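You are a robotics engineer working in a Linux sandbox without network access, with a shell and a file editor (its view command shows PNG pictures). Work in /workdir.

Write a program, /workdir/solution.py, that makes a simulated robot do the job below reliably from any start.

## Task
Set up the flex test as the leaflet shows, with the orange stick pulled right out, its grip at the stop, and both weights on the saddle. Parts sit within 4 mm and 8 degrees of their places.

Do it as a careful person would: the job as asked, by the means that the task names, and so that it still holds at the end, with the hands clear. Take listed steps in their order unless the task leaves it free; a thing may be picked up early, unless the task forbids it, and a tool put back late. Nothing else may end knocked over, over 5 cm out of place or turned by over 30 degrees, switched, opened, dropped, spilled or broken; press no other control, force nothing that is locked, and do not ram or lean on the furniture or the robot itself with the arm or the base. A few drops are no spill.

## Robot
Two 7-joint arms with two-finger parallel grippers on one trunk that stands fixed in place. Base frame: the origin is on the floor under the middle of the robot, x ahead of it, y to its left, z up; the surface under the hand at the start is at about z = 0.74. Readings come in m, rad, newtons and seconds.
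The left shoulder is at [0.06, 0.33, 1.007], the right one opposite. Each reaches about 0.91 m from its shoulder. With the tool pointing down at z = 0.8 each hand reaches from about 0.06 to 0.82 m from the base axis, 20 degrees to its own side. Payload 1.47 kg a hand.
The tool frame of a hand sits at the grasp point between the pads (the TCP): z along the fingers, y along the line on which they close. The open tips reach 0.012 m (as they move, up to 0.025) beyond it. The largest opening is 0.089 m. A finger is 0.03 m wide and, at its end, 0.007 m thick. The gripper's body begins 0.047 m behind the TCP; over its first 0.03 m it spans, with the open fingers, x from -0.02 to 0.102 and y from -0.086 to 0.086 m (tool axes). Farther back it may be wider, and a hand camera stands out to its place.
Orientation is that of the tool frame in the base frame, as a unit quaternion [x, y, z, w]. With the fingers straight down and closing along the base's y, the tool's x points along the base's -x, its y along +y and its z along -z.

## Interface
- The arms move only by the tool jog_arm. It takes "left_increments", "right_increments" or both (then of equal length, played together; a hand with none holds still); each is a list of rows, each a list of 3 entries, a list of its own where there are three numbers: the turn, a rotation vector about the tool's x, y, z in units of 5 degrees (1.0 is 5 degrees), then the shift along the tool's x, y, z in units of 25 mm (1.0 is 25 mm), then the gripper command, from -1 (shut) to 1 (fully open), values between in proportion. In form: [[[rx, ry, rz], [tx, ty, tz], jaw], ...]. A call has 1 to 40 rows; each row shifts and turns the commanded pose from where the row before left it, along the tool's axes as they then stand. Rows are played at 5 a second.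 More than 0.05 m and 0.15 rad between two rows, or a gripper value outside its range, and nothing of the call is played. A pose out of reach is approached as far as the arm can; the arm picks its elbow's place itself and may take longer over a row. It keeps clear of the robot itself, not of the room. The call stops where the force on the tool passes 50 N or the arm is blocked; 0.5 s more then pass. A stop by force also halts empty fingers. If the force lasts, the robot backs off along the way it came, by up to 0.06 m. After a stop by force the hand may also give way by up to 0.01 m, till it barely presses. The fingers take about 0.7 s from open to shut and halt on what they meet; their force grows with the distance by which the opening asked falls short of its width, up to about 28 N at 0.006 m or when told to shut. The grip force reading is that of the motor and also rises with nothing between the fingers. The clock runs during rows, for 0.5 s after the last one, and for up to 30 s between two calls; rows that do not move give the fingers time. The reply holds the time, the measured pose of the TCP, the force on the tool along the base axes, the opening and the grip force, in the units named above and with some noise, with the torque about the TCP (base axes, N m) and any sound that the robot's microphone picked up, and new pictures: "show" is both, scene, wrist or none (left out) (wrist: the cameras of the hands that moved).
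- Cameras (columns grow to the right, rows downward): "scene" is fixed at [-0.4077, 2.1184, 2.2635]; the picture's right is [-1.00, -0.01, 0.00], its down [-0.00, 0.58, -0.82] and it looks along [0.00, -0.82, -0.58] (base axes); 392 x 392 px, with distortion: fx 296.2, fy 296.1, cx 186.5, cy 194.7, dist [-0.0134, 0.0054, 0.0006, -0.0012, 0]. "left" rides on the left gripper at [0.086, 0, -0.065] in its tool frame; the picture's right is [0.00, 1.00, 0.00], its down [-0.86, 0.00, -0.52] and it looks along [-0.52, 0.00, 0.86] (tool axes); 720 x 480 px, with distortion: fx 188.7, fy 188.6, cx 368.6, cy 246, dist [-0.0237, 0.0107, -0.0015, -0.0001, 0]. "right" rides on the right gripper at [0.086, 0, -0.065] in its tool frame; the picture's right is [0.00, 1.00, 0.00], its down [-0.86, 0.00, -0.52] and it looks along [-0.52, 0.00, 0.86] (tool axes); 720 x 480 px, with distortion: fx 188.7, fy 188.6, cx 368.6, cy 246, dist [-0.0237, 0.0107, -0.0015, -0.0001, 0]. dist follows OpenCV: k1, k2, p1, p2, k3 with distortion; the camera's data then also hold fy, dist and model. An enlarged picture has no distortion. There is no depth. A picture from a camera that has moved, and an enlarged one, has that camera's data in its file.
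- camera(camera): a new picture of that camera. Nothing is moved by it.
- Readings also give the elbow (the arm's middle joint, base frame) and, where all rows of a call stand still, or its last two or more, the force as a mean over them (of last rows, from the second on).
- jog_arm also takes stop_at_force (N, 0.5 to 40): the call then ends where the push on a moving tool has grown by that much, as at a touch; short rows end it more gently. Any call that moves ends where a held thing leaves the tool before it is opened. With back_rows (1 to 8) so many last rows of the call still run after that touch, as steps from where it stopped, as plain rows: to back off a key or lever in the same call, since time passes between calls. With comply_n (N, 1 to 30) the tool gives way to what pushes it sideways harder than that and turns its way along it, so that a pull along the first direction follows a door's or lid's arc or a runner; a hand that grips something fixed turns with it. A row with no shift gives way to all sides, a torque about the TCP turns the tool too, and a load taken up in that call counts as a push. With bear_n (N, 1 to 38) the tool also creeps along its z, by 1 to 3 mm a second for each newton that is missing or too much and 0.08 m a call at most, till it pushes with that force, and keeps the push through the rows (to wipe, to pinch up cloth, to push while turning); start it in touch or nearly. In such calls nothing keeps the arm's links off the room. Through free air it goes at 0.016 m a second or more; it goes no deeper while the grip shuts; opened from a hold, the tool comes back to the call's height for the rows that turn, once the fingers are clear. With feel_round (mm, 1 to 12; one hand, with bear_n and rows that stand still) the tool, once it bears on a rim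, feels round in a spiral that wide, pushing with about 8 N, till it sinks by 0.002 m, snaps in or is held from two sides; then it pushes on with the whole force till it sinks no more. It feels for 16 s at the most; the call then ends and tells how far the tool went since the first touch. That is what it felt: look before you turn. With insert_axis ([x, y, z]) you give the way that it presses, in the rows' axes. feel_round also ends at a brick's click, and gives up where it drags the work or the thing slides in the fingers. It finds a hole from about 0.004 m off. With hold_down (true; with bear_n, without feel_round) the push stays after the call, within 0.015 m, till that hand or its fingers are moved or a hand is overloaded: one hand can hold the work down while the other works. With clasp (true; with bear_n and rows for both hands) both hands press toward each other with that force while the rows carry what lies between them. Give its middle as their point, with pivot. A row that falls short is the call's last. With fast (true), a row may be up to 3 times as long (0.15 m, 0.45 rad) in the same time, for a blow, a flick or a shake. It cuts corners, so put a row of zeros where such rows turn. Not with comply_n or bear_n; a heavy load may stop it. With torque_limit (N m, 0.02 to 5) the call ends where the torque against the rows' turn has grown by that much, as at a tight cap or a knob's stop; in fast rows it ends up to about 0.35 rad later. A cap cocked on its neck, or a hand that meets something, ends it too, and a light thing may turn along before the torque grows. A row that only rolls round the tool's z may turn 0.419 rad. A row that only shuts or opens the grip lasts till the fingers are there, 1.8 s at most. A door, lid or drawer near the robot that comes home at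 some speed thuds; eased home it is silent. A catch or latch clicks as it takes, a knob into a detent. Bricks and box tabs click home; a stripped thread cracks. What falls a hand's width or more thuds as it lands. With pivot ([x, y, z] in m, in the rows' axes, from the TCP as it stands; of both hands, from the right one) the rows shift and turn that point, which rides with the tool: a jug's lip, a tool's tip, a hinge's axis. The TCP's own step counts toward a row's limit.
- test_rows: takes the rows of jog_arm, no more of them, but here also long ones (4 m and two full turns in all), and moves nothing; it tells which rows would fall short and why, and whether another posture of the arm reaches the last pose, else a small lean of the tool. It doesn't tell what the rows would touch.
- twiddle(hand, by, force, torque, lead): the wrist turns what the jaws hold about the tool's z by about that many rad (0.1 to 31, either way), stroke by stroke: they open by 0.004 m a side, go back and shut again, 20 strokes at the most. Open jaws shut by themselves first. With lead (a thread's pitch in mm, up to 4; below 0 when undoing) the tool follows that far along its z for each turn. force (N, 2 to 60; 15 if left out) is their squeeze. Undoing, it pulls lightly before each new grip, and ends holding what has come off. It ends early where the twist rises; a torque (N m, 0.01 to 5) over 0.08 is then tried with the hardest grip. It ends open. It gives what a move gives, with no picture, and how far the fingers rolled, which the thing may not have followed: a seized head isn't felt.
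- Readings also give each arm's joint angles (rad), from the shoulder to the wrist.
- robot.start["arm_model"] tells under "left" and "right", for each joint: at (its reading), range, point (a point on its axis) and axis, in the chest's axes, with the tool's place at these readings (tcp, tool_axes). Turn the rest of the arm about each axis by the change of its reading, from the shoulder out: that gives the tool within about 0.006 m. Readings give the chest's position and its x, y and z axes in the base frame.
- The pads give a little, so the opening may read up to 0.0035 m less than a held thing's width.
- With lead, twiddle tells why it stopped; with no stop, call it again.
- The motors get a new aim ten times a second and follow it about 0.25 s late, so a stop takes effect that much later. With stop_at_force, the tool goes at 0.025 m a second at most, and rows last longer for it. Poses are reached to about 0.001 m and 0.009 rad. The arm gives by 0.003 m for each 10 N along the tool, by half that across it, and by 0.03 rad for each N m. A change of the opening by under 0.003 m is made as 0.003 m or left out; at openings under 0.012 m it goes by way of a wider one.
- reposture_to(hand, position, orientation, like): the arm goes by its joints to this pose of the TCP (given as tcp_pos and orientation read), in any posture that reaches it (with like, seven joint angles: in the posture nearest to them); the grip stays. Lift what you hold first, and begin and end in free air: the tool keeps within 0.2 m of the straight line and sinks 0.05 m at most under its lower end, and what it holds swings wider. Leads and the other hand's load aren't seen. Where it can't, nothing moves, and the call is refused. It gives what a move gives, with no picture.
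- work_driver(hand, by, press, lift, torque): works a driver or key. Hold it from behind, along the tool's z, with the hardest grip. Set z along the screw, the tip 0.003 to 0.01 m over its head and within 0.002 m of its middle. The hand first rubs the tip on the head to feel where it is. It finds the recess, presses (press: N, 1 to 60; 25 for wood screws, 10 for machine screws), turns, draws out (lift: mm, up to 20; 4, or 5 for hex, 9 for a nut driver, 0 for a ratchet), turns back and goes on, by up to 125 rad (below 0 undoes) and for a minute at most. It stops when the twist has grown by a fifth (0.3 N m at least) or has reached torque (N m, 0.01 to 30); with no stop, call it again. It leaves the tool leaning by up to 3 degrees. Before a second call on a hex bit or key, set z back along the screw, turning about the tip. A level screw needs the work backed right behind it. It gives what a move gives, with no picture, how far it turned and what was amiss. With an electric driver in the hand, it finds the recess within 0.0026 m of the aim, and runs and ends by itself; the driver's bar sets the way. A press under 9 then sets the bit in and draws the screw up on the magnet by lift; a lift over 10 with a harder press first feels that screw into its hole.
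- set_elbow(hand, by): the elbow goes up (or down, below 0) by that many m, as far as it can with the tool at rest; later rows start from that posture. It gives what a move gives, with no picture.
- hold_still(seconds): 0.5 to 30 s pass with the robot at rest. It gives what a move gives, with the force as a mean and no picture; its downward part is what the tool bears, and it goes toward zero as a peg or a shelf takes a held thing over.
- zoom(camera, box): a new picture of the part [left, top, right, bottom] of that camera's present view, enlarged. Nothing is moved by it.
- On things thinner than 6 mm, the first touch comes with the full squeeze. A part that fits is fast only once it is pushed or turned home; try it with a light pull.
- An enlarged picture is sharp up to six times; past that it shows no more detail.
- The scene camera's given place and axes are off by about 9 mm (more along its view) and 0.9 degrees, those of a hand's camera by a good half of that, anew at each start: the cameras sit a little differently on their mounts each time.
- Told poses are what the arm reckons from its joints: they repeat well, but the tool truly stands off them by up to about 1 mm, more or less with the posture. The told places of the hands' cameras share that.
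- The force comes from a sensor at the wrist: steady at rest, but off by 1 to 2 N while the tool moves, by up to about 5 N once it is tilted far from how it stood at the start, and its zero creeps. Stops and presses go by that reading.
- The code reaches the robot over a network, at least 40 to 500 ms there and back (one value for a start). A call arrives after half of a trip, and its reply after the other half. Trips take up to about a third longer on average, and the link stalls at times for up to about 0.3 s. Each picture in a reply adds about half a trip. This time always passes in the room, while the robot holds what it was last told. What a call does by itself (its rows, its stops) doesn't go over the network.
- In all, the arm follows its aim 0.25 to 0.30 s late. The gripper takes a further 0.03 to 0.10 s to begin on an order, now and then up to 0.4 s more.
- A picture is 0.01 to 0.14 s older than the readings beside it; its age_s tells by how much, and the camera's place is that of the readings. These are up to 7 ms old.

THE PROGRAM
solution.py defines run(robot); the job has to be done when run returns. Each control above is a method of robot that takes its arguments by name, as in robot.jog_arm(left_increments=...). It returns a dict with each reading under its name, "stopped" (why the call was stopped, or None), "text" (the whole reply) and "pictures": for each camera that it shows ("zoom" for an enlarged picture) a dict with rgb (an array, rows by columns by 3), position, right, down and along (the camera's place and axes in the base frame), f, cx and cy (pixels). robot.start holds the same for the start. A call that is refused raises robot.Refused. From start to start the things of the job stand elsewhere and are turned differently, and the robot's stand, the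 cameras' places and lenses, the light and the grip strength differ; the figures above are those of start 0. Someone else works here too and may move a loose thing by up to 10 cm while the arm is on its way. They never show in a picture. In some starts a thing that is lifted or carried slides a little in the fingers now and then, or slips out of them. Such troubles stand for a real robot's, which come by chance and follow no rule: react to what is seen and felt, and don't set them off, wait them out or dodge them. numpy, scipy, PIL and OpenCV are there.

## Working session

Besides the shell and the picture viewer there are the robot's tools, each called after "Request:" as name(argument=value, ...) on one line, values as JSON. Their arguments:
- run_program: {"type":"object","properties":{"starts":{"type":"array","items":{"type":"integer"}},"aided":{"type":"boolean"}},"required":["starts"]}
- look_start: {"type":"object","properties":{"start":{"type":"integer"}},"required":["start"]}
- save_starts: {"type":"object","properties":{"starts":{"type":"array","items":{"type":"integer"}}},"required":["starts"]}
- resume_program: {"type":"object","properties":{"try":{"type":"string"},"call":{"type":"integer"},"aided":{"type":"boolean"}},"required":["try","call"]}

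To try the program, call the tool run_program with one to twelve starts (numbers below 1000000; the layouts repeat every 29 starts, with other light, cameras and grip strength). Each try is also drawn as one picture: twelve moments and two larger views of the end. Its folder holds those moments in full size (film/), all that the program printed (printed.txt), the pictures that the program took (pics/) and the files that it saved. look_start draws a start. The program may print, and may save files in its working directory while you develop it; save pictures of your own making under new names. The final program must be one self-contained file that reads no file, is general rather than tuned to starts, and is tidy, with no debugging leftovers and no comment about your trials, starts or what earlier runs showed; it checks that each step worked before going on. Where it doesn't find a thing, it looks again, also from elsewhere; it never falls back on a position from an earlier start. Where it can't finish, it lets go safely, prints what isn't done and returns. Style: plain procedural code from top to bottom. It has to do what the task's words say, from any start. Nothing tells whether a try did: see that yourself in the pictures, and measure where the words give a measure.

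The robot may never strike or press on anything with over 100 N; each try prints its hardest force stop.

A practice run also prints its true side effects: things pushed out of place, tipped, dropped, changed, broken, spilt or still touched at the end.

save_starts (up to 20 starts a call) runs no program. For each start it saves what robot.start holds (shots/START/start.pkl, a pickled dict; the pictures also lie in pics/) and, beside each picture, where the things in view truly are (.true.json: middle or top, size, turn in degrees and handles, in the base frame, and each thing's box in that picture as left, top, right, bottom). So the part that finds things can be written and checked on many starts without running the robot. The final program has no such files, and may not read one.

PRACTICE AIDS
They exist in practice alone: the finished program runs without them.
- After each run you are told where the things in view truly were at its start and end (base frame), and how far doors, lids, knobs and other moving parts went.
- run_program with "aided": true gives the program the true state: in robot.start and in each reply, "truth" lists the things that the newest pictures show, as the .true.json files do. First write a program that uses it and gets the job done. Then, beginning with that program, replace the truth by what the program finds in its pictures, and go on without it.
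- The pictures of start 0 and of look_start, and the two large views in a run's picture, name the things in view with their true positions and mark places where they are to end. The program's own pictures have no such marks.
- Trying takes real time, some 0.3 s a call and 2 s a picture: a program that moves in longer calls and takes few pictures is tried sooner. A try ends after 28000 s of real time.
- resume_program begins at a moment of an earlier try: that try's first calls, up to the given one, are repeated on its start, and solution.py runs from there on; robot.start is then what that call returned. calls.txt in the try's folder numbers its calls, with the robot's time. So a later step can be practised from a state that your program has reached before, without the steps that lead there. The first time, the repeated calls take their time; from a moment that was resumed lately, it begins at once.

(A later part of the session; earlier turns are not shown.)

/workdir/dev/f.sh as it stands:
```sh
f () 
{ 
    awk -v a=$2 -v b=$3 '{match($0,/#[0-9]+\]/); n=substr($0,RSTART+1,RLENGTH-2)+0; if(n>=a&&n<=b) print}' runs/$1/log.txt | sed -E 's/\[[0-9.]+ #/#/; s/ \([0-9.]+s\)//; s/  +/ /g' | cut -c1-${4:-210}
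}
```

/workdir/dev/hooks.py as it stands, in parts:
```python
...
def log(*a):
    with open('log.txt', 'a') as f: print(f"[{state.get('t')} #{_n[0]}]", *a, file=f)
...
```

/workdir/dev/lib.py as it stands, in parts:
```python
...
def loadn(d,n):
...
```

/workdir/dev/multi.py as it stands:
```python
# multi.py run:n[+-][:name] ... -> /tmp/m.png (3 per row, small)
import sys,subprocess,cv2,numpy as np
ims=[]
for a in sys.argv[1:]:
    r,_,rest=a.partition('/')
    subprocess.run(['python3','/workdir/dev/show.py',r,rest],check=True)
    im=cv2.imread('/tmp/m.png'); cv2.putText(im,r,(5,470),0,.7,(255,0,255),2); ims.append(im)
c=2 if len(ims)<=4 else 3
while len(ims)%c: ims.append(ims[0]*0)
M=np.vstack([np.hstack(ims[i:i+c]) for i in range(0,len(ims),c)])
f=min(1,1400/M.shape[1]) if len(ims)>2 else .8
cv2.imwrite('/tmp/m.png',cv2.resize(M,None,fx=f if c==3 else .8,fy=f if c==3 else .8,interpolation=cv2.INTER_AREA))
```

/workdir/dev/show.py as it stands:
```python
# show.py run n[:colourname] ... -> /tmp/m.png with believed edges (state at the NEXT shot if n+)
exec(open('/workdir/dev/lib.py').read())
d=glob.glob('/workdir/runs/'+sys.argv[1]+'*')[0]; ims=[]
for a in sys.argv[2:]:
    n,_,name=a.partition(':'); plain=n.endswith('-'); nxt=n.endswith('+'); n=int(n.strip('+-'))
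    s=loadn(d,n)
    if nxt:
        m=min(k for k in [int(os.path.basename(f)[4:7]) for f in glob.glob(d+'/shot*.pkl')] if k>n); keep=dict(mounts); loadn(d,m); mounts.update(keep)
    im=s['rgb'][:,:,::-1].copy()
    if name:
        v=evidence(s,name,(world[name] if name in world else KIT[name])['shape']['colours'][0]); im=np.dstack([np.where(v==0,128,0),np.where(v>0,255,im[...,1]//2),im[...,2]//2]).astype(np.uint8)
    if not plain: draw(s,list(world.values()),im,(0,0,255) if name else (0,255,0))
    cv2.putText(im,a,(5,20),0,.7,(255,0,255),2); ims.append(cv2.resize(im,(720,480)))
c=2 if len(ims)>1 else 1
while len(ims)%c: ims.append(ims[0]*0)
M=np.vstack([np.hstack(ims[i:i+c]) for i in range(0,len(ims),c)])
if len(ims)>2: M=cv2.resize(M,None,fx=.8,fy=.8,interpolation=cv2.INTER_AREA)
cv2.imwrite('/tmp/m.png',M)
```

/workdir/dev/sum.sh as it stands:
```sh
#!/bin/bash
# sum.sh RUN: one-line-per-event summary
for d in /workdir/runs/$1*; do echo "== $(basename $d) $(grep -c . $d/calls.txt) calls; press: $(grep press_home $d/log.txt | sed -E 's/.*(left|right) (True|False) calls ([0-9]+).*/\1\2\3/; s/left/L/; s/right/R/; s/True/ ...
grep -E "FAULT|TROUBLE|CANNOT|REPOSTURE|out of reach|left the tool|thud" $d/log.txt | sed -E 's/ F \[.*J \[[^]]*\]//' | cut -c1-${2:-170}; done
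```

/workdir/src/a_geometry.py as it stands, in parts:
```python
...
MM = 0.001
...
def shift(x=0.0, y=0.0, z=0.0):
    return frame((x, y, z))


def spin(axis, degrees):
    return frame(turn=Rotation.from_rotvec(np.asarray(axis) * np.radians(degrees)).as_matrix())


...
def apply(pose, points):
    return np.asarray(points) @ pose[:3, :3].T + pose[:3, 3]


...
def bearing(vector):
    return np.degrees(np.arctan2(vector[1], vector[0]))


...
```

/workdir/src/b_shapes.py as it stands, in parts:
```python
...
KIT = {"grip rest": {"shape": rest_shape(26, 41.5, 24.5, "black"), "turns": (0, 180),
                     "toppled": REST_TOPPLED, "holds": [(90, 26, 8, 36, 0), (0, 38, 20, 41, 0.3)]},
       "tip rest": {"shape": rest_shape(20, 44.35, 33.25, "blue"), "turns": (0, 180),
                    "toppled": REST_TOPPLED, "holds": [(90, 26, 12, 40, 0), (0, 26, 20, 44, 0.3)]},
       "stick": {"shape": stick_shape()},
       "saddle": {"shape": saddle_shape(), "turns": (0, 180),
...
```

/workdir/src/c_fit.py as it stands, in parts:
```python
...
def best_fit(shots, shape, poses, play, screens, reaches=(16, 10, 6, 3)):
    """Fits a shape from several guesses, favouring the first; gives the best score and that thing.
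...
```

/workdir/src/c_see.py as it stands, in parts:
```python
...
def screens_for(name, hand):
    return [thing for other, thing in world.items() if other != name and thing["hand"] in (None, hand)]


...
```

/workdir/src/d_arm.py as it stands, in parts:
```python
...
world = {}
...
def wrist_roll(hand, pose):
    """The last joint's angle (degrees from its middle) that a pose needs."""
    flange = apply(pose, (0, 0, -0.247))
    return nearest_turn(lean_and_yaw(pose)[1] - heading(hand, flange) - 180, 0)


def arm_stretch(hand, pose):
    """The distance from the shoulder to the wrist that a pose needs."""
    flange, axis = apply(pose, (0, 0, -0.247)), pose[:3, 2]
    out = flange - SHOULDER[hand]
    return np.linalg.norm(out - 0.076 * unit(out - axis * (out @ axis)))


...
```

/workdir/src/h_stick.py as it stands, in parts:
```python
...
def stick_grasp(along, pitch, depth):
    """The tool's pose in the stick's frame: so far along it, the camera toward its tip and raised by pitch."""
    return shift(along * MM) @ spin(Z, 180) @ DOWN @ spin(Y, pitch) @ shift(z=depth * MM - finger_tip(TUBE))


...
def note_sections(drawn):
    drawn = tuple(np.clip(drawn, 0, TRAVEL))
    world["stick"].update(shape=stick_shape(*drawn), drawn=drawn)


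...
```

Request:
run_program(starts=[14,16,17,18,19,20,22,23], aided=true)

```text
start 14: the program ran to its end; ended at 488 s after 281 calls; force stops 0; side effects: none; picture: runs/025_start14/film.png
truly, at the start (base frame, m): flex test bed middle [0.623, 0.17, 0.797], turned -89.0 degrees; orange test stick middle [0.684, 0.55, 0.775], turned -13.0 degrees; grip rest middle [0.682, -0.155, 0.77], turned -94.0 degrees; tip rest middle [0.676, -0.234, 0.771], turned -94.0 degrees; load saddle middle [0.757, -0.184, 0.777], turned 8.0 degrees; disc weight middle [0.565, -0.177, 0.757], turned -124.0 degrees; disc weight middle [0.589, -0.348, 0.748], turned -146.0 degrees
truly, at the end (base frame, m): flex test bed middle [0.623, 0.17, 0.797], turned -89.0 degrees; orange test stick middle [0.62, 0.303, 0.802], turned -89.0 degrees; grip rest middle [0.619, 0.354, 0.781], turned -89.0 degrees; tip rest middle [0.627, -0.036, 0.782], turned -89.0 degrees; load saddle middle [0.624, 0.15, 0.837], turned 92.0 degrees; disc weight middle [0.623, 0.15, 0.831], turned -76.0 degrees; disc weight middle [0.624, 0.15, 0.847], turned -114.0 degrees
truly, parts that move: orange test stick middle section slides from 0 (shut) to 120 (open) mm: 0 at the start, 0 to 120 on the way, 120 at the end; orange test stick tip section slides from 0 (shut) to 120 (open) mm: 0 at the start, 0 to 120 on the way, 120 at the end
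FAULT tip rest [ 0.64 -0.1   0.84]
Trouble with the tip rest: the tip rest slipped in the right hand
The flex test is set up.

start 16: the program ran to its end; ended at 829 s after 369 calls; force stops 0; side effects: none; picture: runs/025_start16/film.png
truly, at the start (base frame, m): flex test bed middle [0.608, 0.23, 0.797], turned -88.0 degrees; orange test stick middle [0.59, 0.585, 0.775], turned 4.0 degrees; grip rest middle [0.599, -0.115, 0.77], turned -86.0 degrees; tip rest middle [0.643, -0.181, 0.771], turned -21.0 degrees; load saddle middle [0.762, -0.153, 0.777], turned 1.0 degrees; disc weight middle [0.359, 0.078, 0.748], turned -117.0 degrees; disc weight middle [0.491, -0.205, 0.757], turned 56.0 degrees; weight board middle [0.617, -0.154, 0.744], turned -86.0 degrees
truly, at the end (base frame, m): flex test bed middle [0.608, 0.23, 0.797], turned -88.0 degrees; orange test stick middle [0.604, 0.363, 0.802], turned -88.0 degrees; grip rest middle [0.602, 0.415, 0.781], turned -88.0 degrees; tip rest middle [0.615, 0.025, 0.782], turned -88.0 degrees; load saddle middle [0.609, 0.21, 0.837], turned -88.0 degrees; disc weight middle [0.609, 0.21, 0.847], turned -165.0 degrees; disc weight middle [0.609, 0.21, 0.831], turned 88.0 degrees; stick board middle [0.616, 0.587, 0.756], turned -86.0 degrees
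truly, parts that move: orange test stick middle section slides from 0 (shut) to 120 (open) mm: 0 at the start, 0 to 120 on the way, 119.9 at the end; orange test stick tip section slides from 0 (shut) to 120 (open) mm: 0 at the start, 0 to 120 on the way, 120 at the end
Trouble with the tip rest: the tip rest slipped in the right hand
FAULT stick [0.58 0.09 0.88]
Trouble with the stick: the stick slipped in the left hand
Trouble with the stick: the fingers found no room beside the stick
FAULT second weight [0.61 0.21 0.9 ]
Trouble with the second weight: the second weight slipped in the left hand
The flex test is set up.

start 17: the program ran to its end; ended at 537 s after 332 calls; force stops 0; side effects: none; picture: runs/025_start17/film.png
truly, at the start (base frame, m): flex test bed middle [0.541, 0.206, 0.797], turned -69.0 degrees; orange test stick middle [0.625, 0.576, 0.775], turned 15.0 degrees; grip rest middle [0.586, -0.12, 0.77], turned 120.0 degrees; tip rest middle [0.6, -0.18, 0.771], turned -90.0 degrees; load saddle middle [0.748, -0.155, 0.777], turned 5.0 degrees; disc weight middle [0.677, -0.132, 0.757], turned 153.0 degrees; disc weight middle [0.652, -0.265, 0.748], turned 55.0 degrees; weight board middle [0.615, -0.14, 0.744], turned -90.0 degrees
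truly, at the end (base frame, m): flex test bed middle [0.541, 0.206, 0.797], turned -69.0 degrees; orange test stick middle [0.495, 0.332, 0.802], turned -70.0 degrees; grip rest middle [0.477, 0.38, 0.781], turned 110.0 degrees; tip rest middle [0.613, 0.015, 0.782], turned -70.0 degrees; load saddle middle [0.549, 0.188, 0.837], turned -69.0 degrees; disc weight middle [0.548, 0.188, 0.831], turned 163.0 degrees; disc weight middle [0.548, 0.189, 0.847], turned 78.0 degrees; stick board middle [0.65, 0.586, 0.756], turned -76.0 degrees
truly, parts that move: orange test stick middle section slides from 0 (shut) to 120 (open) mm: 0 at the start, 0 to 120 on the way, 120 at the end; orange test stick tip section slides from 0 (shut) to 120 (open) mm: 0 at the start, 0 to 120 on the way, 120 at the end
FAULT stick [0.62 0.57 0.87]
Trouble with the stick: the stick slipped in the left hand
Trouble with the stick: the fingers met something beside the stick
FAULT second weight [ 0.62 -0.11  0.86]
Trouble with the second weight: the second weight slipped in the right hand
The flex test is set up.

start 18: the program ran to its end; ended at 601 s after 311 calls; force stops 0; side effects: none; picture: runs/025_start18/film.png
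truly, at the start (base frame, m): flex test bed middle [0.552, 0.23, 0.797], turned -90.0 degrees; orange test stick middle [0.621, 0.586, 0.775], turned 1.0 degrees; grip rest middle [0.614, -0.126, 0.77], turned -97.0 degrees; tip rest middle [0.609, -0.189, 0.771], turned -84.0 degrees; load saddle middle [0.733, -0.074, 0.777], turned 24.0 degrees; disc weight middle [0.405, 0.009, 0.748], turned -85.0 degrees; disc weight middle [0.351, -0.229, 0.748], turned 103.0 degrees; weight board middle [0.62, -0.147, 0.744], turned -84.0 degrees; flex test leaflet middle [0.781, 0.238, 0.873], turned -81.0 degrees
truly, at the end (base frame, m): flex test bed middle [0.552, 0.23, 0.797], turned -90.0 degrees; orange test stick middle [0.551, 0.363, 0.802], turned -90.0 degrees; grip rest middle [0.551, 0.415, 0.781], turned -90.0 degrees; tip rest middle [0.553, 0.025, 0.782], turned -90.0 degrees; load saddle middle [0.553, 0.21, 0.837], turned 91.0 degrees; disc weight middle [0.552, 0.21, 0.831], turned -55.0 degrees; disc weight middle [0.553, 0.21, 0.847], turned 29.0 degrees; stick board middle [0.646, 0.587, 0.756], turned -89.0 degrees
truly, parts that move: orange test stick middle section slides from 0 (shut) to 120 (open) mm: 0 at the start, 0 to 120 on the way, 120 at the end; orange test stick tip section slides from 0 (shut) to 120 (open) mm: 0 at the start, 0 to 120 on the way, 120 at the end
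Trouble with the saddle: the saddle gives no steady picture
FAULT first weight [0.46 0.01 0.87]
Trouble with the first weight: the first weight slipped in the left hand
The flex test is set up.

start 19: the program ran to its end; ended at 864 s after 422 calls; force stops 0; side effects: none; picture: runs/025_start19/film.png
truly, at the start (base frame, m): flex test bed middle [0.593, 0.222, 0.797], turned -91.0 degrees; orange test stick middle [0.606, 0.595, 0.775], turned -7.0 degrees; grip rest middle [0.638, -0.1, 0.77], turned 179.0 degrees; tip rest middle [0.573, -0.188, 0.771], turned 157.0 degrees; load saddle middle [0.742, -0.074, 0.777], turned 25.0 degrees; disc weight middle [0.436, 0.084, 0.748], turned 54.0 degrees; disc weight middle [0.473, -0.174, 0.757], turned 10.0 degrees; weight board middle [0.62, -0.14, 0.744], turned -90.0 degrees
truly, at the end (base frame, m): flex test bed middle [0.593, 0.222, 0.797], turned -91.0 degrees; orange test stick middle [0.595, 0.355, 0.802], turned -91.0 degrees; grip rest middle [0.595, 0.407, 0.781], turned -91.0 degrees; tip rest middle [0.591, 0.017, 0.782], turned 89.0 degrees; load saddle middle [0.593, 0.202, 0.837], turned 89.0 degrees; disc weight middle [0.594, 0.202, 0.847], turned 142.0 degrees; disc weight middle [0.593, 0.201, 0.831], turned 74.0 degrees; stick board middle [0.631, 0.592, 0.756], turned -97.0 degrees
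truly, parts that move: orange test stick middle section slides from 0 (shut) to 120 (open) mm: 0 at the start, 0 to 120 on the way, 119.7 at the end; orange test stick tip section slides from 0 (shut) to 120 (open) mm: 0 at the start, 0 to 120 on the way, 119.9 at the end
FAULT stick [0.45 0.1  0.88]
Trouble with the stick: the stick slipped in the left hand
Trouble with the stick: the stick's collars cannot be made out
FAULT first weight [ 0.5  -0.1   0.84]
Trouble with the first weight: the first weight slipped in the left hand
FAULT second weight [0.59 0.2  0.9 ]
Trouble with the second weight: the second weight slipped in the left hand
Trouble with the second weight: the second weight slipped in the left hand
The flex test is set up.

start 20: the program ran to its end; ended at 875 s after 578 calls; force stops 0; side effects: none; picture: runs/025_start20/film.png
truly, at the start (base frame, m): flex test bed middle [0.565, 0.212, 0.797], turned -91.0 degrees; orange test stick middle [0.628, 0.578, 0.775], turned 12.0 degrees; grip rest middle [0.596, -0.124, 0.77], turned 82.0 degrees; tip rest middle [0.6, -0.18, 0.771], turned -90.0 degrees; load saddle middle [0.702, -0.077, 0.777], turned -53.0 degrees; disc weight middle [0.446, 0.01, 0.748], turned 55.0 degrees; disc weight middle [0.311, -0.087, 0.748], turned 16.0 degrees; weight board middle [0.615, -0.14, 0.744], turned -90.0 degrees
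truly, at the end (base frame, m): flex test bed middle [0.565, 0.212, 0.797], turned -91.0 degrees; orange test stick middle [0.309, 0.323, 0.752], turned -57.0 degrees; grip rest middle [0.569, 0.396, 0.781], turned 89.0 degrees; tip rest middle [0.563, 0.006, 0.782], turned -91.0 degrees; load saddle middle [0.702, -0.077, 0.777], turned -53.0 degrees; disc weight middle [0.446, 0.01, 0.748], turned 55.0 degrees; disc weight middle [0.311, -0.087, 0.748], turned 16.0 degrees; orange test stick middle section middle [0.326, 0.296, 0.752], slid to 0.0004 (shut 0.0, open 0.12); stick board middle [0.653, 0.582, 0.756], turned -78.0 degrees; orange test stick tip section middle [0.341, 0.274, 0.752], slid to 0.0 (shut 0.0, open 0.12)
truly, parts that move: orange test stick middle section slides from 0 (shut) to 120 (open) mm: 0 at the start, 0 to 0.4 on the way, 0.4 at the end; orange test stick tip section slides from 0 (shut) to 120 (open) mm: 0 at the start, 0 to 0 on the way, 0 at the end
FAULT grip rest [0.45 0.25 0.85]
Trouble with the grip rest: the grip rest slipped in the left hand
Trouble with the grip rest: the grip rest is not where it was
Trouble with the grip rest: the grip rest is not where it was
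FAULT stick [0.36 0.19 0.86]
Trouble with the stick: the stick slipped in the left hand
Trouble with the stick: the fingers found no room beside the stick
Trouble with the stick: the fingers found no room beside the stick
Trouble with the stick: the fingers found no room beside the stick
Trouble with the stick: the fingers found no room beside the stick
Trouble with the stick: the fingers found no room beside the stick
Trouble with the stick: the fingers found no room beside the stick
Trouble with the stick: the fingers found no room beside the stick
Trouble with the stick: the fingers found no room beside the stick
Trouble with the stick: the fingers found no room beside the stick
Stopping: gave up on the stick
Not in place: stick, saddle, first weight, second weight

start 22: the program ran to its end; ended at 665 s after 378 calls; force stops 0; side effects: none; picture: runs/025_start22/film.png
truly, at the start (base frame, m): flex test bed middle [0.542, 0.218, 0.797], turned -79.0 degrees; orange test stick middle [0.588, 0.593, 0.775], turned -3.0 degrees; grip rest middle [0.618, -0.096, 0.77], turned 54.0 degrees; tip rest middle [0.607, -0.189, 0.771], turned 12.0 degrees; load saddle middle [0.711, -0.191, 0.777], turned -32.0 degrees; disc weight middle [0.478, -0.142, 0.757], turned 53.0 degrees; disc weight middle [0.491, -0.215, 0.757], turned 9.0 degrees; flex test leaflet middle [0.771, 0.27, 0.873], turned -87.0 degrees
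truly, at the end (base frame, m): flex test bed middle [0.542, 0.218, 0.797], turned -79.0 degrees; orange test stick middle [0.516, 0.349, 0.802], turned -79.0 degrees; grip rest middle [0.506, 0.4, 0.781], turned 101.0 degrees; tip rest middle [0.581, 0.017, 0.782], turned -79.0 degrees; load saddle middle [0.546, 0.199, 0.837], turned -79.0 degrees; disc weight middle [0.547, 0.199, 0.847], turned 108.0 degrees; disc weight middle [0.546, 0.198, 0.831], turned 63.0 degrees; stick board middle [0.613, 0.592, 0.756], turned -93.0 degrees
truly, parts that move: orange test stick middle section slides from 0 (shut) to 120 (open) mm: 0 at the start, 0 to 120 on the way, 120 at the end; orange test stick tip section slides from 0 (shut) to 120 (open) mm: 0 at the start, 0 to 120 on the way, 120 at the end
Trouble with the grip rest: the grip rest slipped in the left hand
FAULT grip rest [0.42 0.25 0.84]
Trouble with the grip rest: the grip rest slipped in the left hand
FAULT second weight [ 0.37 -0.07  0.83]
Trouble with the second weight: the second weight slipped in the left hand
Trouble with the second weight: the fingers met something beside the second weight
The flex test is set up.

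start 23: the program ran to its end; ended at 658 s after 348 calls; force stops 0; side effects: none; picture: runs/025_start23/film.png
truly, at the start (base frame, m): flex test bed middle [0.647, 0.166, 0.797], turned -89.0 degrees; orange test stick middle [0.685, 0.538, 0.775], turned -9.0 degrees; grip rest middle [0.65, -0.15, 0.77], turned -90.0 degrees; tip rest middle [0.701, -0.234, 0.771], turned -105.0 degrees; load saddle middle [0.75, -0.139, 0.777], turned 2.0 degrees; disc weight middle [0.535, 0.006, 0.748], turned 142.0 degrees; disc weight middle [0.441, -0.233, 0.748], turned 113.0 degrees
truly, at the end (base frame, m): flex test bed middle [0.647, 0.166, 0.797], turned -89.0 degrees; orange test stick middle [0.644, 0.299, 0.802], turned -89.0 degrees; grip rest middle [0.642, 0.351, 0.781], turned 91.0 degrees; tip rest middle [0.651, -0.039, 0.782], turned -89.0 degrees; load saddle middle [0.648, 0.146, 0.837], turned -89.0 degrees; disc weight middle [0.648, 0.146, 0.847], turned -168.0 degrees; disc weight middle [0.648, 0.146, 0.831], turned 173.0 degrees
truly, parts that move: orange test stick middle section slides from 0 (shut) to 120 (open) mm: 0 at the start, 0 to 120 on the way, 120 at the end; orange test stick tip section slides from 0 (shut) to 120 (open) mm: 0 at the start, 0 to 120 on the way, 120 at the end
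FAULT grip rest [0.5  0.25 0.84]
Trouble with the grip rest: the grip rest slipped in the left hand
FAULT tip rest [ 0.68 -0.14  0.84]
Trouble with the tip rest: the tip rest slipped in the right hand
FAULT first weight [ 0.44 -0.23  0.84]
Trouble with the first weight: the first weight slipped in the left hand
The flex test is set up.
```

```bash
cd /workdir && dev/sum.sh 025 150 | grep -v REPOST | awk '!s[substr($0,index($0,"]"))]++' ; . dev/f.sh; f 025_start20 28 125 | grep -E "look_at|plan_pick|TROUBLE|recognise" | cut -c1-160 | head -50
```

```text
== 025_start14 281 calls; press: L3 R3 R4 L4 R5  gap: True True 
[112.7 #63] FAULT tip rest at [ 0.64 -0.1   0.84]
[114.4 #64] TROUBLE in travel the tip rest slipped in the right hand
[218.1 #117]   jog left 6 {} [0.7294, 0.4815, 0.978] w 0.0888 0.0  left hand out of reach, approached as far as the arm can: row 5 (row 5: the arm is 
[234.7 #124] can_follow CANNOT left [0.36 0.19 0.82] (1.2s)
== 025_start16 369 calls; press: L3 L3 R4 L4 L3  gap: True True 
[132.2 #58]   jog right 13 {} [0.6255, -0.0504, 0.8554] w 0.0 18.2 stopped in row 8 (right hand): the held thing left the tool 
[338.8 #131]   jog left 11 {} [0.5741, 0.2999, 0.8934] w 0.0248 0.0  heard: thud
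[341.1 #132] FAULT stick at [0.58 0.09 0.88]
[343.3 #133] TROUBLE in travel the stick slipped in the left hand
[417.4 #160] TROUBLE in take_stick the fingers found no room beside the stick
[713.1 #272] FAULT second weight at [0.61 0.21 0.9 ]
[715.1 #273] TROUBLE in travel the second weight slipped in the left hand
== 025_start17 332 calls; press: L3 R4 R4 R4 R3  gap: True True 
[141.8 #85]   jog left 8 {} [0.5309, 0.5512, 0.8779] w 0.0249 0.0  heard: thud
[143.6 #86] FAULT stick at [0.62 0.57 0.87]
[196.9 #113] TROUBLE in take_stick the fingers met something beside the stick
[443.0 #237]   jog right 8 {} [0.6147, -0.1144, 0.8766] w 0.0508 0.1  heard: thud
[445.0 #238] FAULT second weight at [ 0.62 -0.11  0.86]
[446.6 #239] TROUBLE in travel the second weight slipped in the right hand
== 025_start18 311 calls; press: L3 R11 L4 L4 L3  gap: True True 
[307.0 #142] TROUBLE in pick the saddle gives no steady picture
[431.7 #193]   jog left 11 {} [0.4616, 0.0092, 0.8894] w 0.0491 0.0  heard: thud
[433.9 #194] FAULT first weight at [0.46 0.01 0.87]
[435.8 #195] TROUBLE in travel the first weight slipped in the left hand
== 025_start19 422 calls; press: L3 R3 R4 L4 L3  gap: True True 
[246.5 #102] FAULT stick at [0.45 0.1  0.88]
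[331.1 #142] TROUBLE in drawn_out the stick's collars cannot be made out
[561.5 #238] FAULT first weight at [ 0.5  -0.11  0.84]
[688.5 #287]   jog left 10 {} [0.5953, 0.2026, 0.9157] w 0.0513 0.1  heard: thud
[690.8 #288] FAULT second weight at [0.59 0.2  0.9 ]
[757.9 #312]   jog left 16 {} [0.5601, 0.2139, 0.9162] w 0.0 18.8 stopped in row 13 (left hand): the held thing left the tool heard: thud
== 025_start20 578 calls; press: L3 R3  gap: 
[54.9 #34]   jog left 25 {} [0.4499, 0.2529, 0.8898] w 0.046 0.0  heard: thud
[56.9 #35] FAULT grip rest at [0.44 0.25 0.85]
[58.5 #36] TROUBLE in travel the grip rest slipped in the left hand
[111.6 #64] TROUBLE in pick the grip rest is not where it was
[377.0 #190]   jog left 22 {} [0.3232, 0.2738, 0.8832] w 0.0248 0.0  heard: thud
[378.8 #191] FAULT stick at [0.36 0.19 0.86]
== 025_start22 378 calls; press: L3 R3 R4 L5 L3  gap: True True 
[69.2 #40]   jog left 7 {} [0.6168, -0.0943, 0.8137] w 0.0 17.4 stopped in row 7 (left hand): the held thing left the tool 
[70.8 #41] TROUBLE in pick the grip rest slipped in the left hand
[154.2 #79] FAULT grip rest at [0.42 0.25 0.84]
[322.9 #162] can_follow CANNOT left [0.36 0.19 0.82] (1.1s)
[531.1 #259] FAULT second weight at [ 0.37 -0.07  0.83]
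[578.8 #278] TROUBLE in pick the fingers met something beside the second weight
== 025_start23 348 calls; press: L4 R3 R4 L4 L3  gap: True True 
[76.1 #38] FAULT grip rest at [0.5  0.25 0.84]
[208.1 #99] FAULT tip rest at [ 0.67 -0.14  0.84]
[318.6 #150]   jog left 6 {} [0.735, 0.4666, 0.9739] w 0.089 0.2  left hand out of reach, approached as far as the arm can: row 4 (row 4: the arm is s
[508.5 #230] FAULT first weight at [ 0.44 -0.23  0.84]
#33] recognise grip rest n=3 score 0.75
#33] recognise grip rest n=360 score 0.74
#33] recognise grip rest n=931 score 0.77
#36] TROUBLE in travel the grip rest slipped in the left hand
#51] recognise stick n=216 score 0.96
#51] look_at left stick True at [630.9 575.9 772.8] yaw 12.6 tilt 0.5 | err [ 2.9 -2.1 -2.2] tyaw 12.0 ttilt 0
#54] recognise grip rest n=18 score 0.24
#54] recognise grip rest n=90 score 0.91
#54] look_at right grip rest True at [394.3 211.9 753.5] yaw -121.9 tilt 89.6 | err [ 1.3 -2.1 0.5] tyaw 16.0 ttilt 90
#55] recognise tip rest n=18 score 0.87
#55] recognise tip rest n=36 score 0.86
#55] look_at right tip rest True at [ 600.1 -181.2 771.2] yaw 90.1 tilt 0.0 | err [ 0.1 -1.2 0.2] tyaw -90.0 ttilt 0
#56] recognise saddle n=18 score 0.90
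#56] recognise saddle n=36 score 0.90
#56] look_at right saddle True at [701.9 -78.6 776.8] yaw 126.4 tilt 0.0 | err [-0.1 -1.6 -0.2] tyaw -53.0 ttilt 0
#57] recognise first weight n=1 score 0.78
#57] look_at right first weight True at [446.7 8.7 748.2] yaw -0.0 tilt 0.0 | err [ 0.7 -1.3 0.2] tyaw 55.0 ttilt 0
#58] recognise second weight n=1 score 0.80
#58] look_at right second weight True at [311.3 -87.7 748.5] yaw 0.0 tilt 0.0 | err [ 0.3 -0.7 0.5] tyaw 16.0 ttilt 0
#58] plan_pick grip rest right direct False cost 9.0 w 0.038 lean 42 yaw -165
#61] recognise grip rest n=18 score 0.01
#61] recognise grip rest n=90 score 0.02
#61] look_at right grip rest False at [394.3 211.9 753.5] yaw -121.9 tilt 89.6 | err [ 1.3 -2.1 0.5] tyaw 16.0 ttilt 90
#63] recognise grip rest n=18 score 0.00
#63] recognise grip rest n=36 score 0.00
#63] recognise grip rest n=90 score 0.00
#63] look_at right grip rest False at [394.3 211.9 753.5] yaw -121.9 tilt 89.6 | err [ 1.3 -2.1 0.5] tyaw 16.0 ttilt 90
#64] recognise grip rest n=18 score 0.52
#64] recognise grip rest n=90 score 0.53
#64] look_at right grip rest False at [394.3 211.9 753.5] yaw -121.9 tilt 89.6 | err [ 1.3 -2.1 0.5] tyaw 16.0 ttilt 90
#64] TROUBLE in pick the grip rest is not where it was
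#80] recognise stick n=216 score 0.96
#80] look_at left stick True at [633.2 581. 766.7] yaw 10.9 tilt 1.7 | err [ 5.2 3. -8.3] tyaw 12.0 ttilt 0
#83] recognise grip rest n=18 score 0.18
#83] recognise grip rest n=90 score 0.91
#83] look_at right grip rest True at [394.2 211.9 753.5] yaw -118.2 tilt 89.7 | err [ 1.2 -2.1 0.5] tyaw 16.0 ttilt 90
#84] recognise tip rest n=18 score 0.87
#84] recognise tip rest n=36 score 0.88
#84] look_at right tip rest True at [ 600.1 -181.3 771.2] yaw 89.8 tilt 0.0 | err [ 0.1 -1.3 0.2] tyaw -90.0 ttilt 0
#85] recognise saddle n=18 score 0.90
#85] recognise saddle n=36 score 0.90
#85] look_at right saddle True at [702. -78.5 776.8] yaw 126.4 tilt 0.0 | err [-0. -1.5 -0.2] tyaw -53.0 ttilt 0
#86] recognise first weight n=1 score 0.79
#86] look_at right first weight True at [311.2 -87.6 748.4] yaw 0.0 tilt 0.0 | err [ 0.2 -0.6 0.4] tyaw 16.0 ttilt 0
#87] recognise second weight n=1 score 0.80
#87] look_at right second weight True at [446.8 8.7 748.2] yaw 0.0 tilt 0.0 | err [ 0.8 -1.3 0.2] tyaw 55.0 ttilt 0
#87] plan_pick grip rest right direct False cost 10.0 w 0.038 lean 42 yaw -165
#90] recognise grip rest n=18 score 0.02
#90] recognise grip rest n=90 score 0.05
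#90] look_at right grip rest False at [394.2 211.9 753.5] yaw -118.2 tilt 89.7 | err [ 1.2 -2.1 0.5] tyaw 16.0 ttilt 90
```

```bash
cd /workdir && . dev/f.sh; f 025_start20 58 64 | grep jog | cut -c1-150; f 025_start20 205 250 | grep -E "jog|survey|TROUBLE|drawn" | cut -c1-170 | head -16; python3 dev/multi.py 025_start20/61 025_start20/62 025_start20/216 025_start20/218 2>&1 | tail -1; ls runs/025_start20/shot2[0-2]*.jpg | tr '\n' ' ' | sed 's/runs.025_start20.shot//g'
```

```text
#59] jog left 22 {} [0.3569, 0.5803, 1.0454] F [0.0, 0.0, 0.0] J [ 21 -30 -49 121 -22 81 -50] w 0.0888 0.1 
#60] jog right 30 {} [0.3659, 0.2049, 0.839] F [-0.3, 0.5, 0.4] J [ 91 30 -28 113 -55 24 102] w 0.0524 0.0 
#205] jog right 23 {} [0.3592, -0.5192, 1.041] F [-0.3, 0.8, -0.3] J [ -7 -27 -20 129 -9 76 -54] w 0.04 0.1 
#206] jog left 13 {} [0.4979, 0.4209, 1.0559] F [0.0, 0.3, -0.3] J [ 29 -8 -38 109 -6 77 -112] w 0.014 0.0 
#209] jog left 13 {} [0.5196, 0.2376, 1.0857] F [0.0, 0.4, -0.3] J [ 41 -2 -29 100 -1 82 -165] w 0.014 0.0 
#212] jog right 23 {} [0.5201, -0.1692, 1.0799] F [-0.1, 0.1, -0.2] J [ 30 2 -11 96 0 82 -164] w 0.0404 0.0 
#217] jog right 23 {} [0.3606, -0.5195, 1.0393] F [-0.6, 0.3, 0.0] J [ -5 -26 -22 128 -10 77 -53] w 0.0404 0.0 
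#218] jog left 13 {} [0.4973, 0.42, 1.0562] F [-0.2, 0.1, -0.4] J [ 32 -9 -40 110 -6 77 -111] w 0.014 0.1 
#221] jog left 21 {} [0.2386, 0.2033, 0.9532] F [0.0, 0.1, -0.2] J [ 14 -56 17 160 14 76 54] w 0.0888 0.1 
#224] jog left 6 {} [0.3143, 0.2529, 0.953] F [0.0, 0.2, -0.2] J [ 6 -42 9 154 7 68 44] w 0.0888 0.0 
#226] drawn_out [0.6 0.4] []
#226] survey_stick at [306.9 319.3 751.8] yaw -57.0 tilt 0.2 | err [-2.1 -3.7 -0.2] tyaw -57.0 ttilt 131
#226] TROUBLE in take_stick the fingers found no room beside the stick
#227] jog left 12 {} [0.3614, 0.5809, 1.0454] F [-0.1, 0.0, -0.3] J [ 10 -24 -41 121 -16 78 -55] w 0.0888 0.0 
#228] jog left 22 {} [0.5213, 0.2404, 1.0845] F [0.0, 0.1, -0.3] J [ 48 -2 -37 99 -1 83 -165] w 0.0888 0.0 
#231] jog left 4 {} [0.518, 0.2392, 1.0856] F [0.2, 0.2, -0.3] J [ 49 -3 -36 100 -2 82 -164] w 0.0888 0.0 
#234] jog right 23 {} [0.5198, -0.1692, 1.0798] F [-0.1, 0.3, -0.4] J [ 32 2 -12 96 0 82 -164] w 0.04 0.0 
#236] jog right 23 {} [0.3608, -0.5198, 1.0388] F [-0.2, 0.4, -0.3] J [ -5 -27 -23 128 -10 76 -53] w 0.0404 0.2 
subprocess.CalledProcessError: Command '['python3', '/workdir/dev/show.py', '025_start20', '218']' returned non-zero exit status 1.
201.jpg 202.jpg 204.jpg 207.jpg 208.jpg 210.jpg 211.jpg 213.jpg 214.jpg 215.jpg 216.jpg 219.jpg 220.jpg 222.jpg 223.jpg 225.jpg 226.jpg 229.jpg 
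```

```bash
cd /workdir && python3 dev/multi.py 025_start20/61 025_start20/62 025_start20/222 025_start18/142 && cat > /tmp/f.py <<'EOF'
exec(open('/workdir/dev/lib.py').read())
s=loadn('/workdir/runs/025_start20',226); note_sections((0,0))
for along,pitch in ((100,0),(100,10),(148,0)):
    P=world['stick']['pose']@stick_grasp(along,pitch,5.5); print(arm_stretch('left',P),arm_stretch('left',shift(z=.07)@P),wrist_roll('left',P),P[:3,3])
EOF
python3 /tmp/f.py; . dev/f.sh; f 025_start18 128 142 | grep -E "look_at|plan_pick|TROUBLE" | cut -c1-160
```

```text
0.1680511750412385 0.18354521040929753 -55.672225909827816 [0.3  0.33 0.76]
0.14556584199231357 0.15914837830856352 -65.57487825477087 [0.3  0.33 0.76]
0.19798709840053252 0.21116620008084258 -47.353027857458414 [0.33 0.29 0.76]
#130] plan_pick saddle left direct True cost 3.5 w 0.044 lean 24 yaw 114
#132] look_at left saddle True at [734.7 -75.1 776.9] yaw 24.1 tilt 0.0 | err [ 1.7 -1.1 -0.1] tyaw 24.0 ttilt 0
#132] plan_pick saddle right direct True cost 3.7 w 0.008 lean 24 yaw -156
#136] look_at right saddle True at [732.7 -73.9 776.9] yaw 24.1 tilt 0.0 | err [-0.3 0.1 -0.1] tyaw 24.0 ttilt 0
#136] plan_pick saddle left direct True cost 3.5 w 0.044 lean 24 yaw 114
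#139] look_at left saddle True at [734.4 -75.2 776.9] yaw 24.2 tilt 0.0 | err [ 1.4 -1.2 -0.1] tyaw 24.0 ttilt 0
#139] plan_pick saddle right direct True cost 3.7 w 0.008 lean 24 yaw -156
#142] look_at right saddle True at [732.7 -74.3 777. ] yaw 24.1 tilt 0.0 | err [-0.3 -0.3 0. ] tyaw 24.0 ttilt 0
#142] plan_pick saddle left direct True cost 3.5 w 0.044 lean 24 yaw 114
#142] TROUBLE in pick the saddle gives no steady picture
```

View /tmp/m.png

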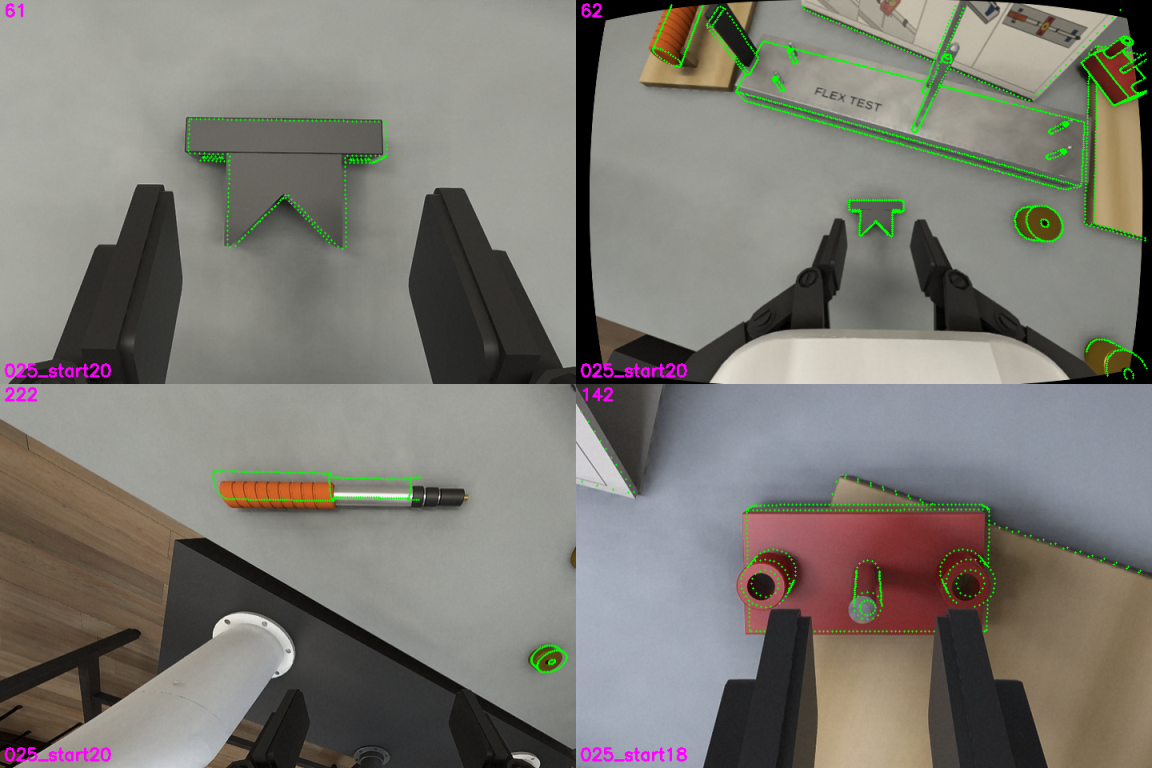

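```bash
cd /workdir && . dev/f.sh; f 025_start16 154 190 | grep -E "jog.*(force|bear)|survey|TROUBLE" | sed -E 's/J \[[^]]*\]//'| cut -c1-170; f 025_start17 108 140 | grep -E "jog.*(force|bear)|survey|TROUBLE"| sed -E 's/J \[[^]]*\]//' | cut -c1-170;  f 025_start19 118 143 | grep -E "look_at left stick|survey|TROUBLE|agree" | cut -c1-170; f 025_start22 272 305 | grep -E "jog.*force|look_at.*second|TROUBLE|plan" | sed -E 's/J \[[^]]*\]//'| cut -c1-170;
```

```text
#157] survey_stick at [536.5 305.2 751.2] yaw -89.8 tilt 3.8 | err [-1.5 -2.8 -1.8] tyaw -90.0 ttilt 42
#159] jog left 36 {'stop_at_force': 3} [0.5447, 0.3537, 0.7882] F [0.1, 0.3, 0.3]  w 0.0 19.9 stopped in row 35 (left hand): TOUCH 
#160] jog left 19 {'bear_n': 4} [0.5119, 0.3536, 0.7884] F [0.1, 1.4, 3.8]  w 0.0 19.0 
#160] TROUBLE in take_stick the fingers found no room beside the stick
#184] survey_stick at [518. 299.7 751.6] yaw -89.1 tilt 1.1 | err [-1. -2.3 -1.4] tyaw -89.0 ttilt 56
#186] jog left 22 {'stop_at_force': 5} [0.5182, 0.2614, 0.7738] F [0.2, 0.2, -0.2]  w 0.0307 0.0 
#187] jog left 4 {'stop_at_force': 4} [0.5193, 0.2635, 0.7705] F [-0.2, 0.1, 0.0]  w 0.0307 0.0 
#111] survey_stick at [562.5 474.2 756.7] yaw 3.9 tilt 3.7 | err [ 0.5 0.2 -0.3] tyaw 4.0 ttilt 66
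#113] jog left 23 {'stop_at_force': 5} [0.5875, 0.4758, 0.777] F [0.2, -0.5, 0.9]  w 0.0304 0.1 stopped in row 23 (left hand): TOUCH 
#113] TROUBLE in take_stick the fingers met something beside the stick
#137] survey_stick at [562.3 473.5 755.4] yaw 3.0 tilt 3.1 | err [ 1.3 0.5 -0.6] tyaw 3.0 ttilt 82
#139] jog left 22 {'stop_at_force': 5} [0.5868, 0.4741, 0.7768] F [-0.2, -1.3, 3.1]  w 0.0308 0.0 
#140] jog left 7 {'stop_at_force': 4} [0.587, 0.4745, 0.7764] F [-0.1, -0.4, 0.3]  w 0.0308 0.1 stopped in row 4 (left hand): TOUCH 
#138] look_at left stick True at [427.5 295.9 754.5] yaw -93.5 tilt 0.3 | err [-1.5 -1.1 -1.5] tyaw -92.0 ttilt 167
#141] agreement agreement 0.61 462
#142] TROUBLE in drawn_out the stick's collars cannot be made out
#274] look_at right second weight True at [389.5 -95.1 748.4] yaw 0.3 tilt 0.0 | err [-0.5 1.9 0.4] tyaw 60.0 ttilt 0
#274] plan_pick second weight right direct True cost 0.7 w 0.044 lean 12 yaw -150
#276] look_at right second weight True at [389.8 -95.8 748.3] yaw 0.0 tilt 0.0 | err [-0.2 1.2 0.3] tyaw 60.0 ttilt 0
#276] plan_pick second weight right direct True cost 0.7 w 0.044 lean 12 yaw -150
#278] jog right 23 {'stop_at_force': 5} [0.3872, -0.0981, 0.778] F [0.6, -0.7, 1.9]  w 0.0585 0.1 stopped in row 23 (right hand): TOUCH 
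#278] TROUBLE in pick the fingers met something beside the second weight
#292] look_at right second weight True at [366.1 -47.7 748.4] yaw 0.0 tilt 0.0 | err [1.1 0.3 0.4] tyaw 63.0 ttilt 0
#292] plan_pick second weight left direct True cost 1.2 w 0.044 lean 0 yaw 135
#295] look_at left second weight True at [366.2 -48.6 748. ] yaw 0.0 tilt 0.0 | err [ 1.2 -0.6 0. ] tyaw 63.0 ttilt 0
#295] plan_pick second weight left direct True cost 1.2 w 0.044 lean 0 yaw 135
#297] jog left 23 {'stop_at_force': 5} [0.3655, -0.0477, 0.7692] F [0.0, 0.1, 0.5]  w 0.0581 0.2 
#298] jog left 4 {'stop_at_force': 4} [0.3659, -0.049, 0.7662] F [-0.3, -0.3, 0.4]  w 0.0581 0.1 
```

```bash
cd /workdir && cat > /tmp/i.py <<'EOF'
exec(open('/workdir/dev/lib.py').read())
import re
n=0
for d in sorted(glob.glob('/workdir/runs/02[45]*'))[int(sys.argv[1])::2]:
    txt=open(d+'/log.txt').read(); out=[]
    for m in list(re.finditer(r'#(\d+)\] agreement +agreement ([\d.]+) \d+ \(\S+\)\n(?!.*is_seated)',txt))[:5]:
        k=int(m[1])
        if not os.path.exists(f'{d}/shot{k-2:03d}.pkl') or os.path.exists(f'{d}/shot{k-1:03d}.pkl'): continue
        a=loadn(d,k-2); b=loadn(d,k); P=world['stick']['pose']
        tr=[t for t in b['truth'] if t['name']=='orange test stick'][0]
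        starts=[P@shift(.1)@spin(Z,yaw)@shift(-.1+x*MM,0,z*MM) for x,z,yaw in itertools.product((0,-5,5),(0,-6,6),(0,-2,2))]
        sc,t=best_fit([a,b],KIT['stick']['shape'],starts,(5,5,15,.01,5,5),screens_for('stick','left'),(30,20,12,6,3))
        e=P[:3,:3].T@(apply(t['pose'],(.1085,0,0))-tr['centre'])*1e3
        out.append(f"{k}: {m[2]}>{sc:.2f} {e.round().astype(int)} y{bearing(t['pose'][:3,0])-tr['yaw']:.1f} p{np.degrees(np.arcsin(t['pose'][2,0])):.1f}")
    print(d[-7:],' | '.join(out),flush=True)
EOF
export OMP_NUM_THREADS=1 OPENBLAS_NUM_THREADS=1; time (python3 /tmp/i.py 0 > /tmp/h0 & python3 /tmp/i.py 1 > /tmp/h1; wait); cat /tmp/h0 /tmp/h1
```

```text
_start0 82: 0.84>0.78 [ 2  1 -2] y0.3 p-0.7 | 124: 0.90>0.81 [ 1  0 -1] y-0.1 p-0.4 | 227: 0.87>0.79 [ 1  0 -1] y-0.0 p-0.5
start13 79: 0.84>0.75 [ 2  1 -3] y-0.4 p-0.6 | 121: 0.75>0.66 [ 2  1 -2] y-0.2 p-0.0 | 201: 0.81>0.70 [ 2  1 -1] y-0.2 p-0.2
start21 91: 0.87>0.81 [ 2  1 -1] y-0.4 p-0.7 | 134: 0.86>0.73 [ 3  1 -1] y-0.2 p-0.3 | 149: 0.86>0.78 [2 1 0] y-0.2 p-0.4 | 227: 0.86>0.76 [2 1 0] y-0.1 p-0.3
start27 92: 0.88>0.81 [ 2  1 -1] y0.7 p-0.4 | 126: 0.90>0.81 [ 2  2 -1] y0.3 p-0.3 | 167: 0.89>0.79 [ 2 -2  0] y-0.1 p-0.5 | 251: 0.87>0.74 [ 2 -2 -1] y-0.1 p-0.3
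_start6 78: 0.88>0.82 [ 0 -1 -1] y0.3 p-0.6 | 161: 0.89>0.83 [ 1 -1 -1] y0.0 p-1.4 | 189: 0.85>0.72 [ 2 -1 -2] y-0.0 p0.1 | 268: 0.87>0.79 [ 2 -1 -1] y-0.0 p-0.1
start14 118: 0.84>0.82 [ 1 -1 -2] y0.5 p-0.7 | 159: 0.93>0.86 [ 2 -1 -1] y0.1 p-0.1 | 243: 0.90>0.80 [ 2 -1 -2] y0.1 p-0.1
start17 78: 0.88>0.81 [ 1  0 -2] y-0.1 p-0.7 | 110: 0.88>0.81 [1 0 0] y-0.1 p-3.9 | 136: 0.87>0.78 [ 1  0 -1] y0.0 p-3.3 | 178: 0.87>0.81 [0 0 0] y0.6 p-0.3 | 284: 0.87>0.76 [ 1 -1 -1] y0.6 p-0.2
start19 80: 0.87>0.79 [2 2 0] y-0.1 p-0.5 | 141: 0.61>0.74 [ 1  2 -3] y-0.0 p-0.3 | 172: 0.77>0.81 [ 1  2 -2] y-0.1 p-0.0 | 198: 0.90>0.80 [0 1 1] y0.4 p-0.3 | 355: 0.90>0.83 [0 1 0] y0.4 p-0.5
start22 156: 0.85>0.81 [ 1  1 -1] y-0.3 p-0.3 | 196: 0.88>0.75 [ 1  1 -2] y0.1 p-0.1 | 320: 0.92>0.87 [ 1  1 -1] y0.1 p-0.2
start10 89: 0.86>0.81 [ 1 -1 -2] y-0.3 p-0.7 | 129: 0.88>0.76 [2 0 0] y-0.5 p0.1 | 260: 0.89>0.79 [2 0 0] y-0.6 p-0.0
start15 76: 0.87>0.80 [ 2  0 -1] y-0.2 p-0.6 | 116: 0.86>0.71 [ 3  0 -1] y0.4 p-0.2 | 196: 0.86>0.72 [ 2  0 -1] y0.5 p-0.3
start26 76: 0.86>0.82 [2 1 0] y0.1 p-0.4 | 116: 0.91>0.81 [ 2  0 -1] y0.0 p-0.2 | 200: 0.87>0.75 [ 2  0 -2] y0.0 p-0.2
_start3 80: 0.86>0.77 [ 1  0 -3] y-0.2 p-0.7 | 129: 0.89>0.79 [ 1 -1 -1] y-0.5 p-1.1 | 174: 0.89>0.78 [ 2 -1 -3] y0.4 p-1.0 | 201: 0.79>0.68 [ 2 -1 -2] y-0.0 p-0.2 | 280: 0.85>0.74 [ 2 -1 -2] y-0.1 p-0.2
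_start9 78: 0.90>0.84 [ 1 -1 -1] y-0.5 p-0.4 | 121: 0.90>0.84 [ 2 -2 -1] y-0.5 p-0.1 | 208: 0.89>0.78 [ 3 -2 -2] y-0.5 p-0.3
start16 110: 0.89>0.82 [ 2 -1 -2] y-0.3 p-0.5 | 156: 0.62>0.81 [ 2 -2 -2] y-0.0 p-0.6 | 183: 0.84>0.84 [ 3 -1 -3] y-0.2 p-1.0 | 209: 0.88>0.82 [ 2 -1 -1] y-0.1 p-0.2 | 314: 0.86>0.73 [ 1 -1 -2] y-0.1 p-0.1
start18 87: 0.83>0.77 [ 1  3 -2] y0.1 p-0.7 | 127: 0.89>0.78 [ 1  2 -2] y0.3 p-0.6 | 267: 0.88>0.76 [ 1  2 -2] y0.3 p-0.5
start20 183: 0.90>0.84 [ 2 -3 -5] y-0.1 p-0.7 | 225: 0.84>0.76 [ 2 -4 -7] y-0.0 p-0.6 | 256: 0.88>0.83 [ 2 -4 -5] y-0.0 p-0.6 | 287: 0.85>0.80 [ 2 -4 -6] y-0.0 p-0.6 | 318: 0.83>0.75 [ 2 -4 -6] y-0.1 p-0.8
start23 151: 0.85>0.72 [ 1  1 -3] y-0.1 p-1.2 | 191: 0.90>0.84 [ 1  1 -1] y0.1 p-0.8 | 299: 0.88>0.79 [ 1 -1 -1] y0.0 p-0.7
real	0m43.152s
user	1m24.919s
sys	0m0.329s
```

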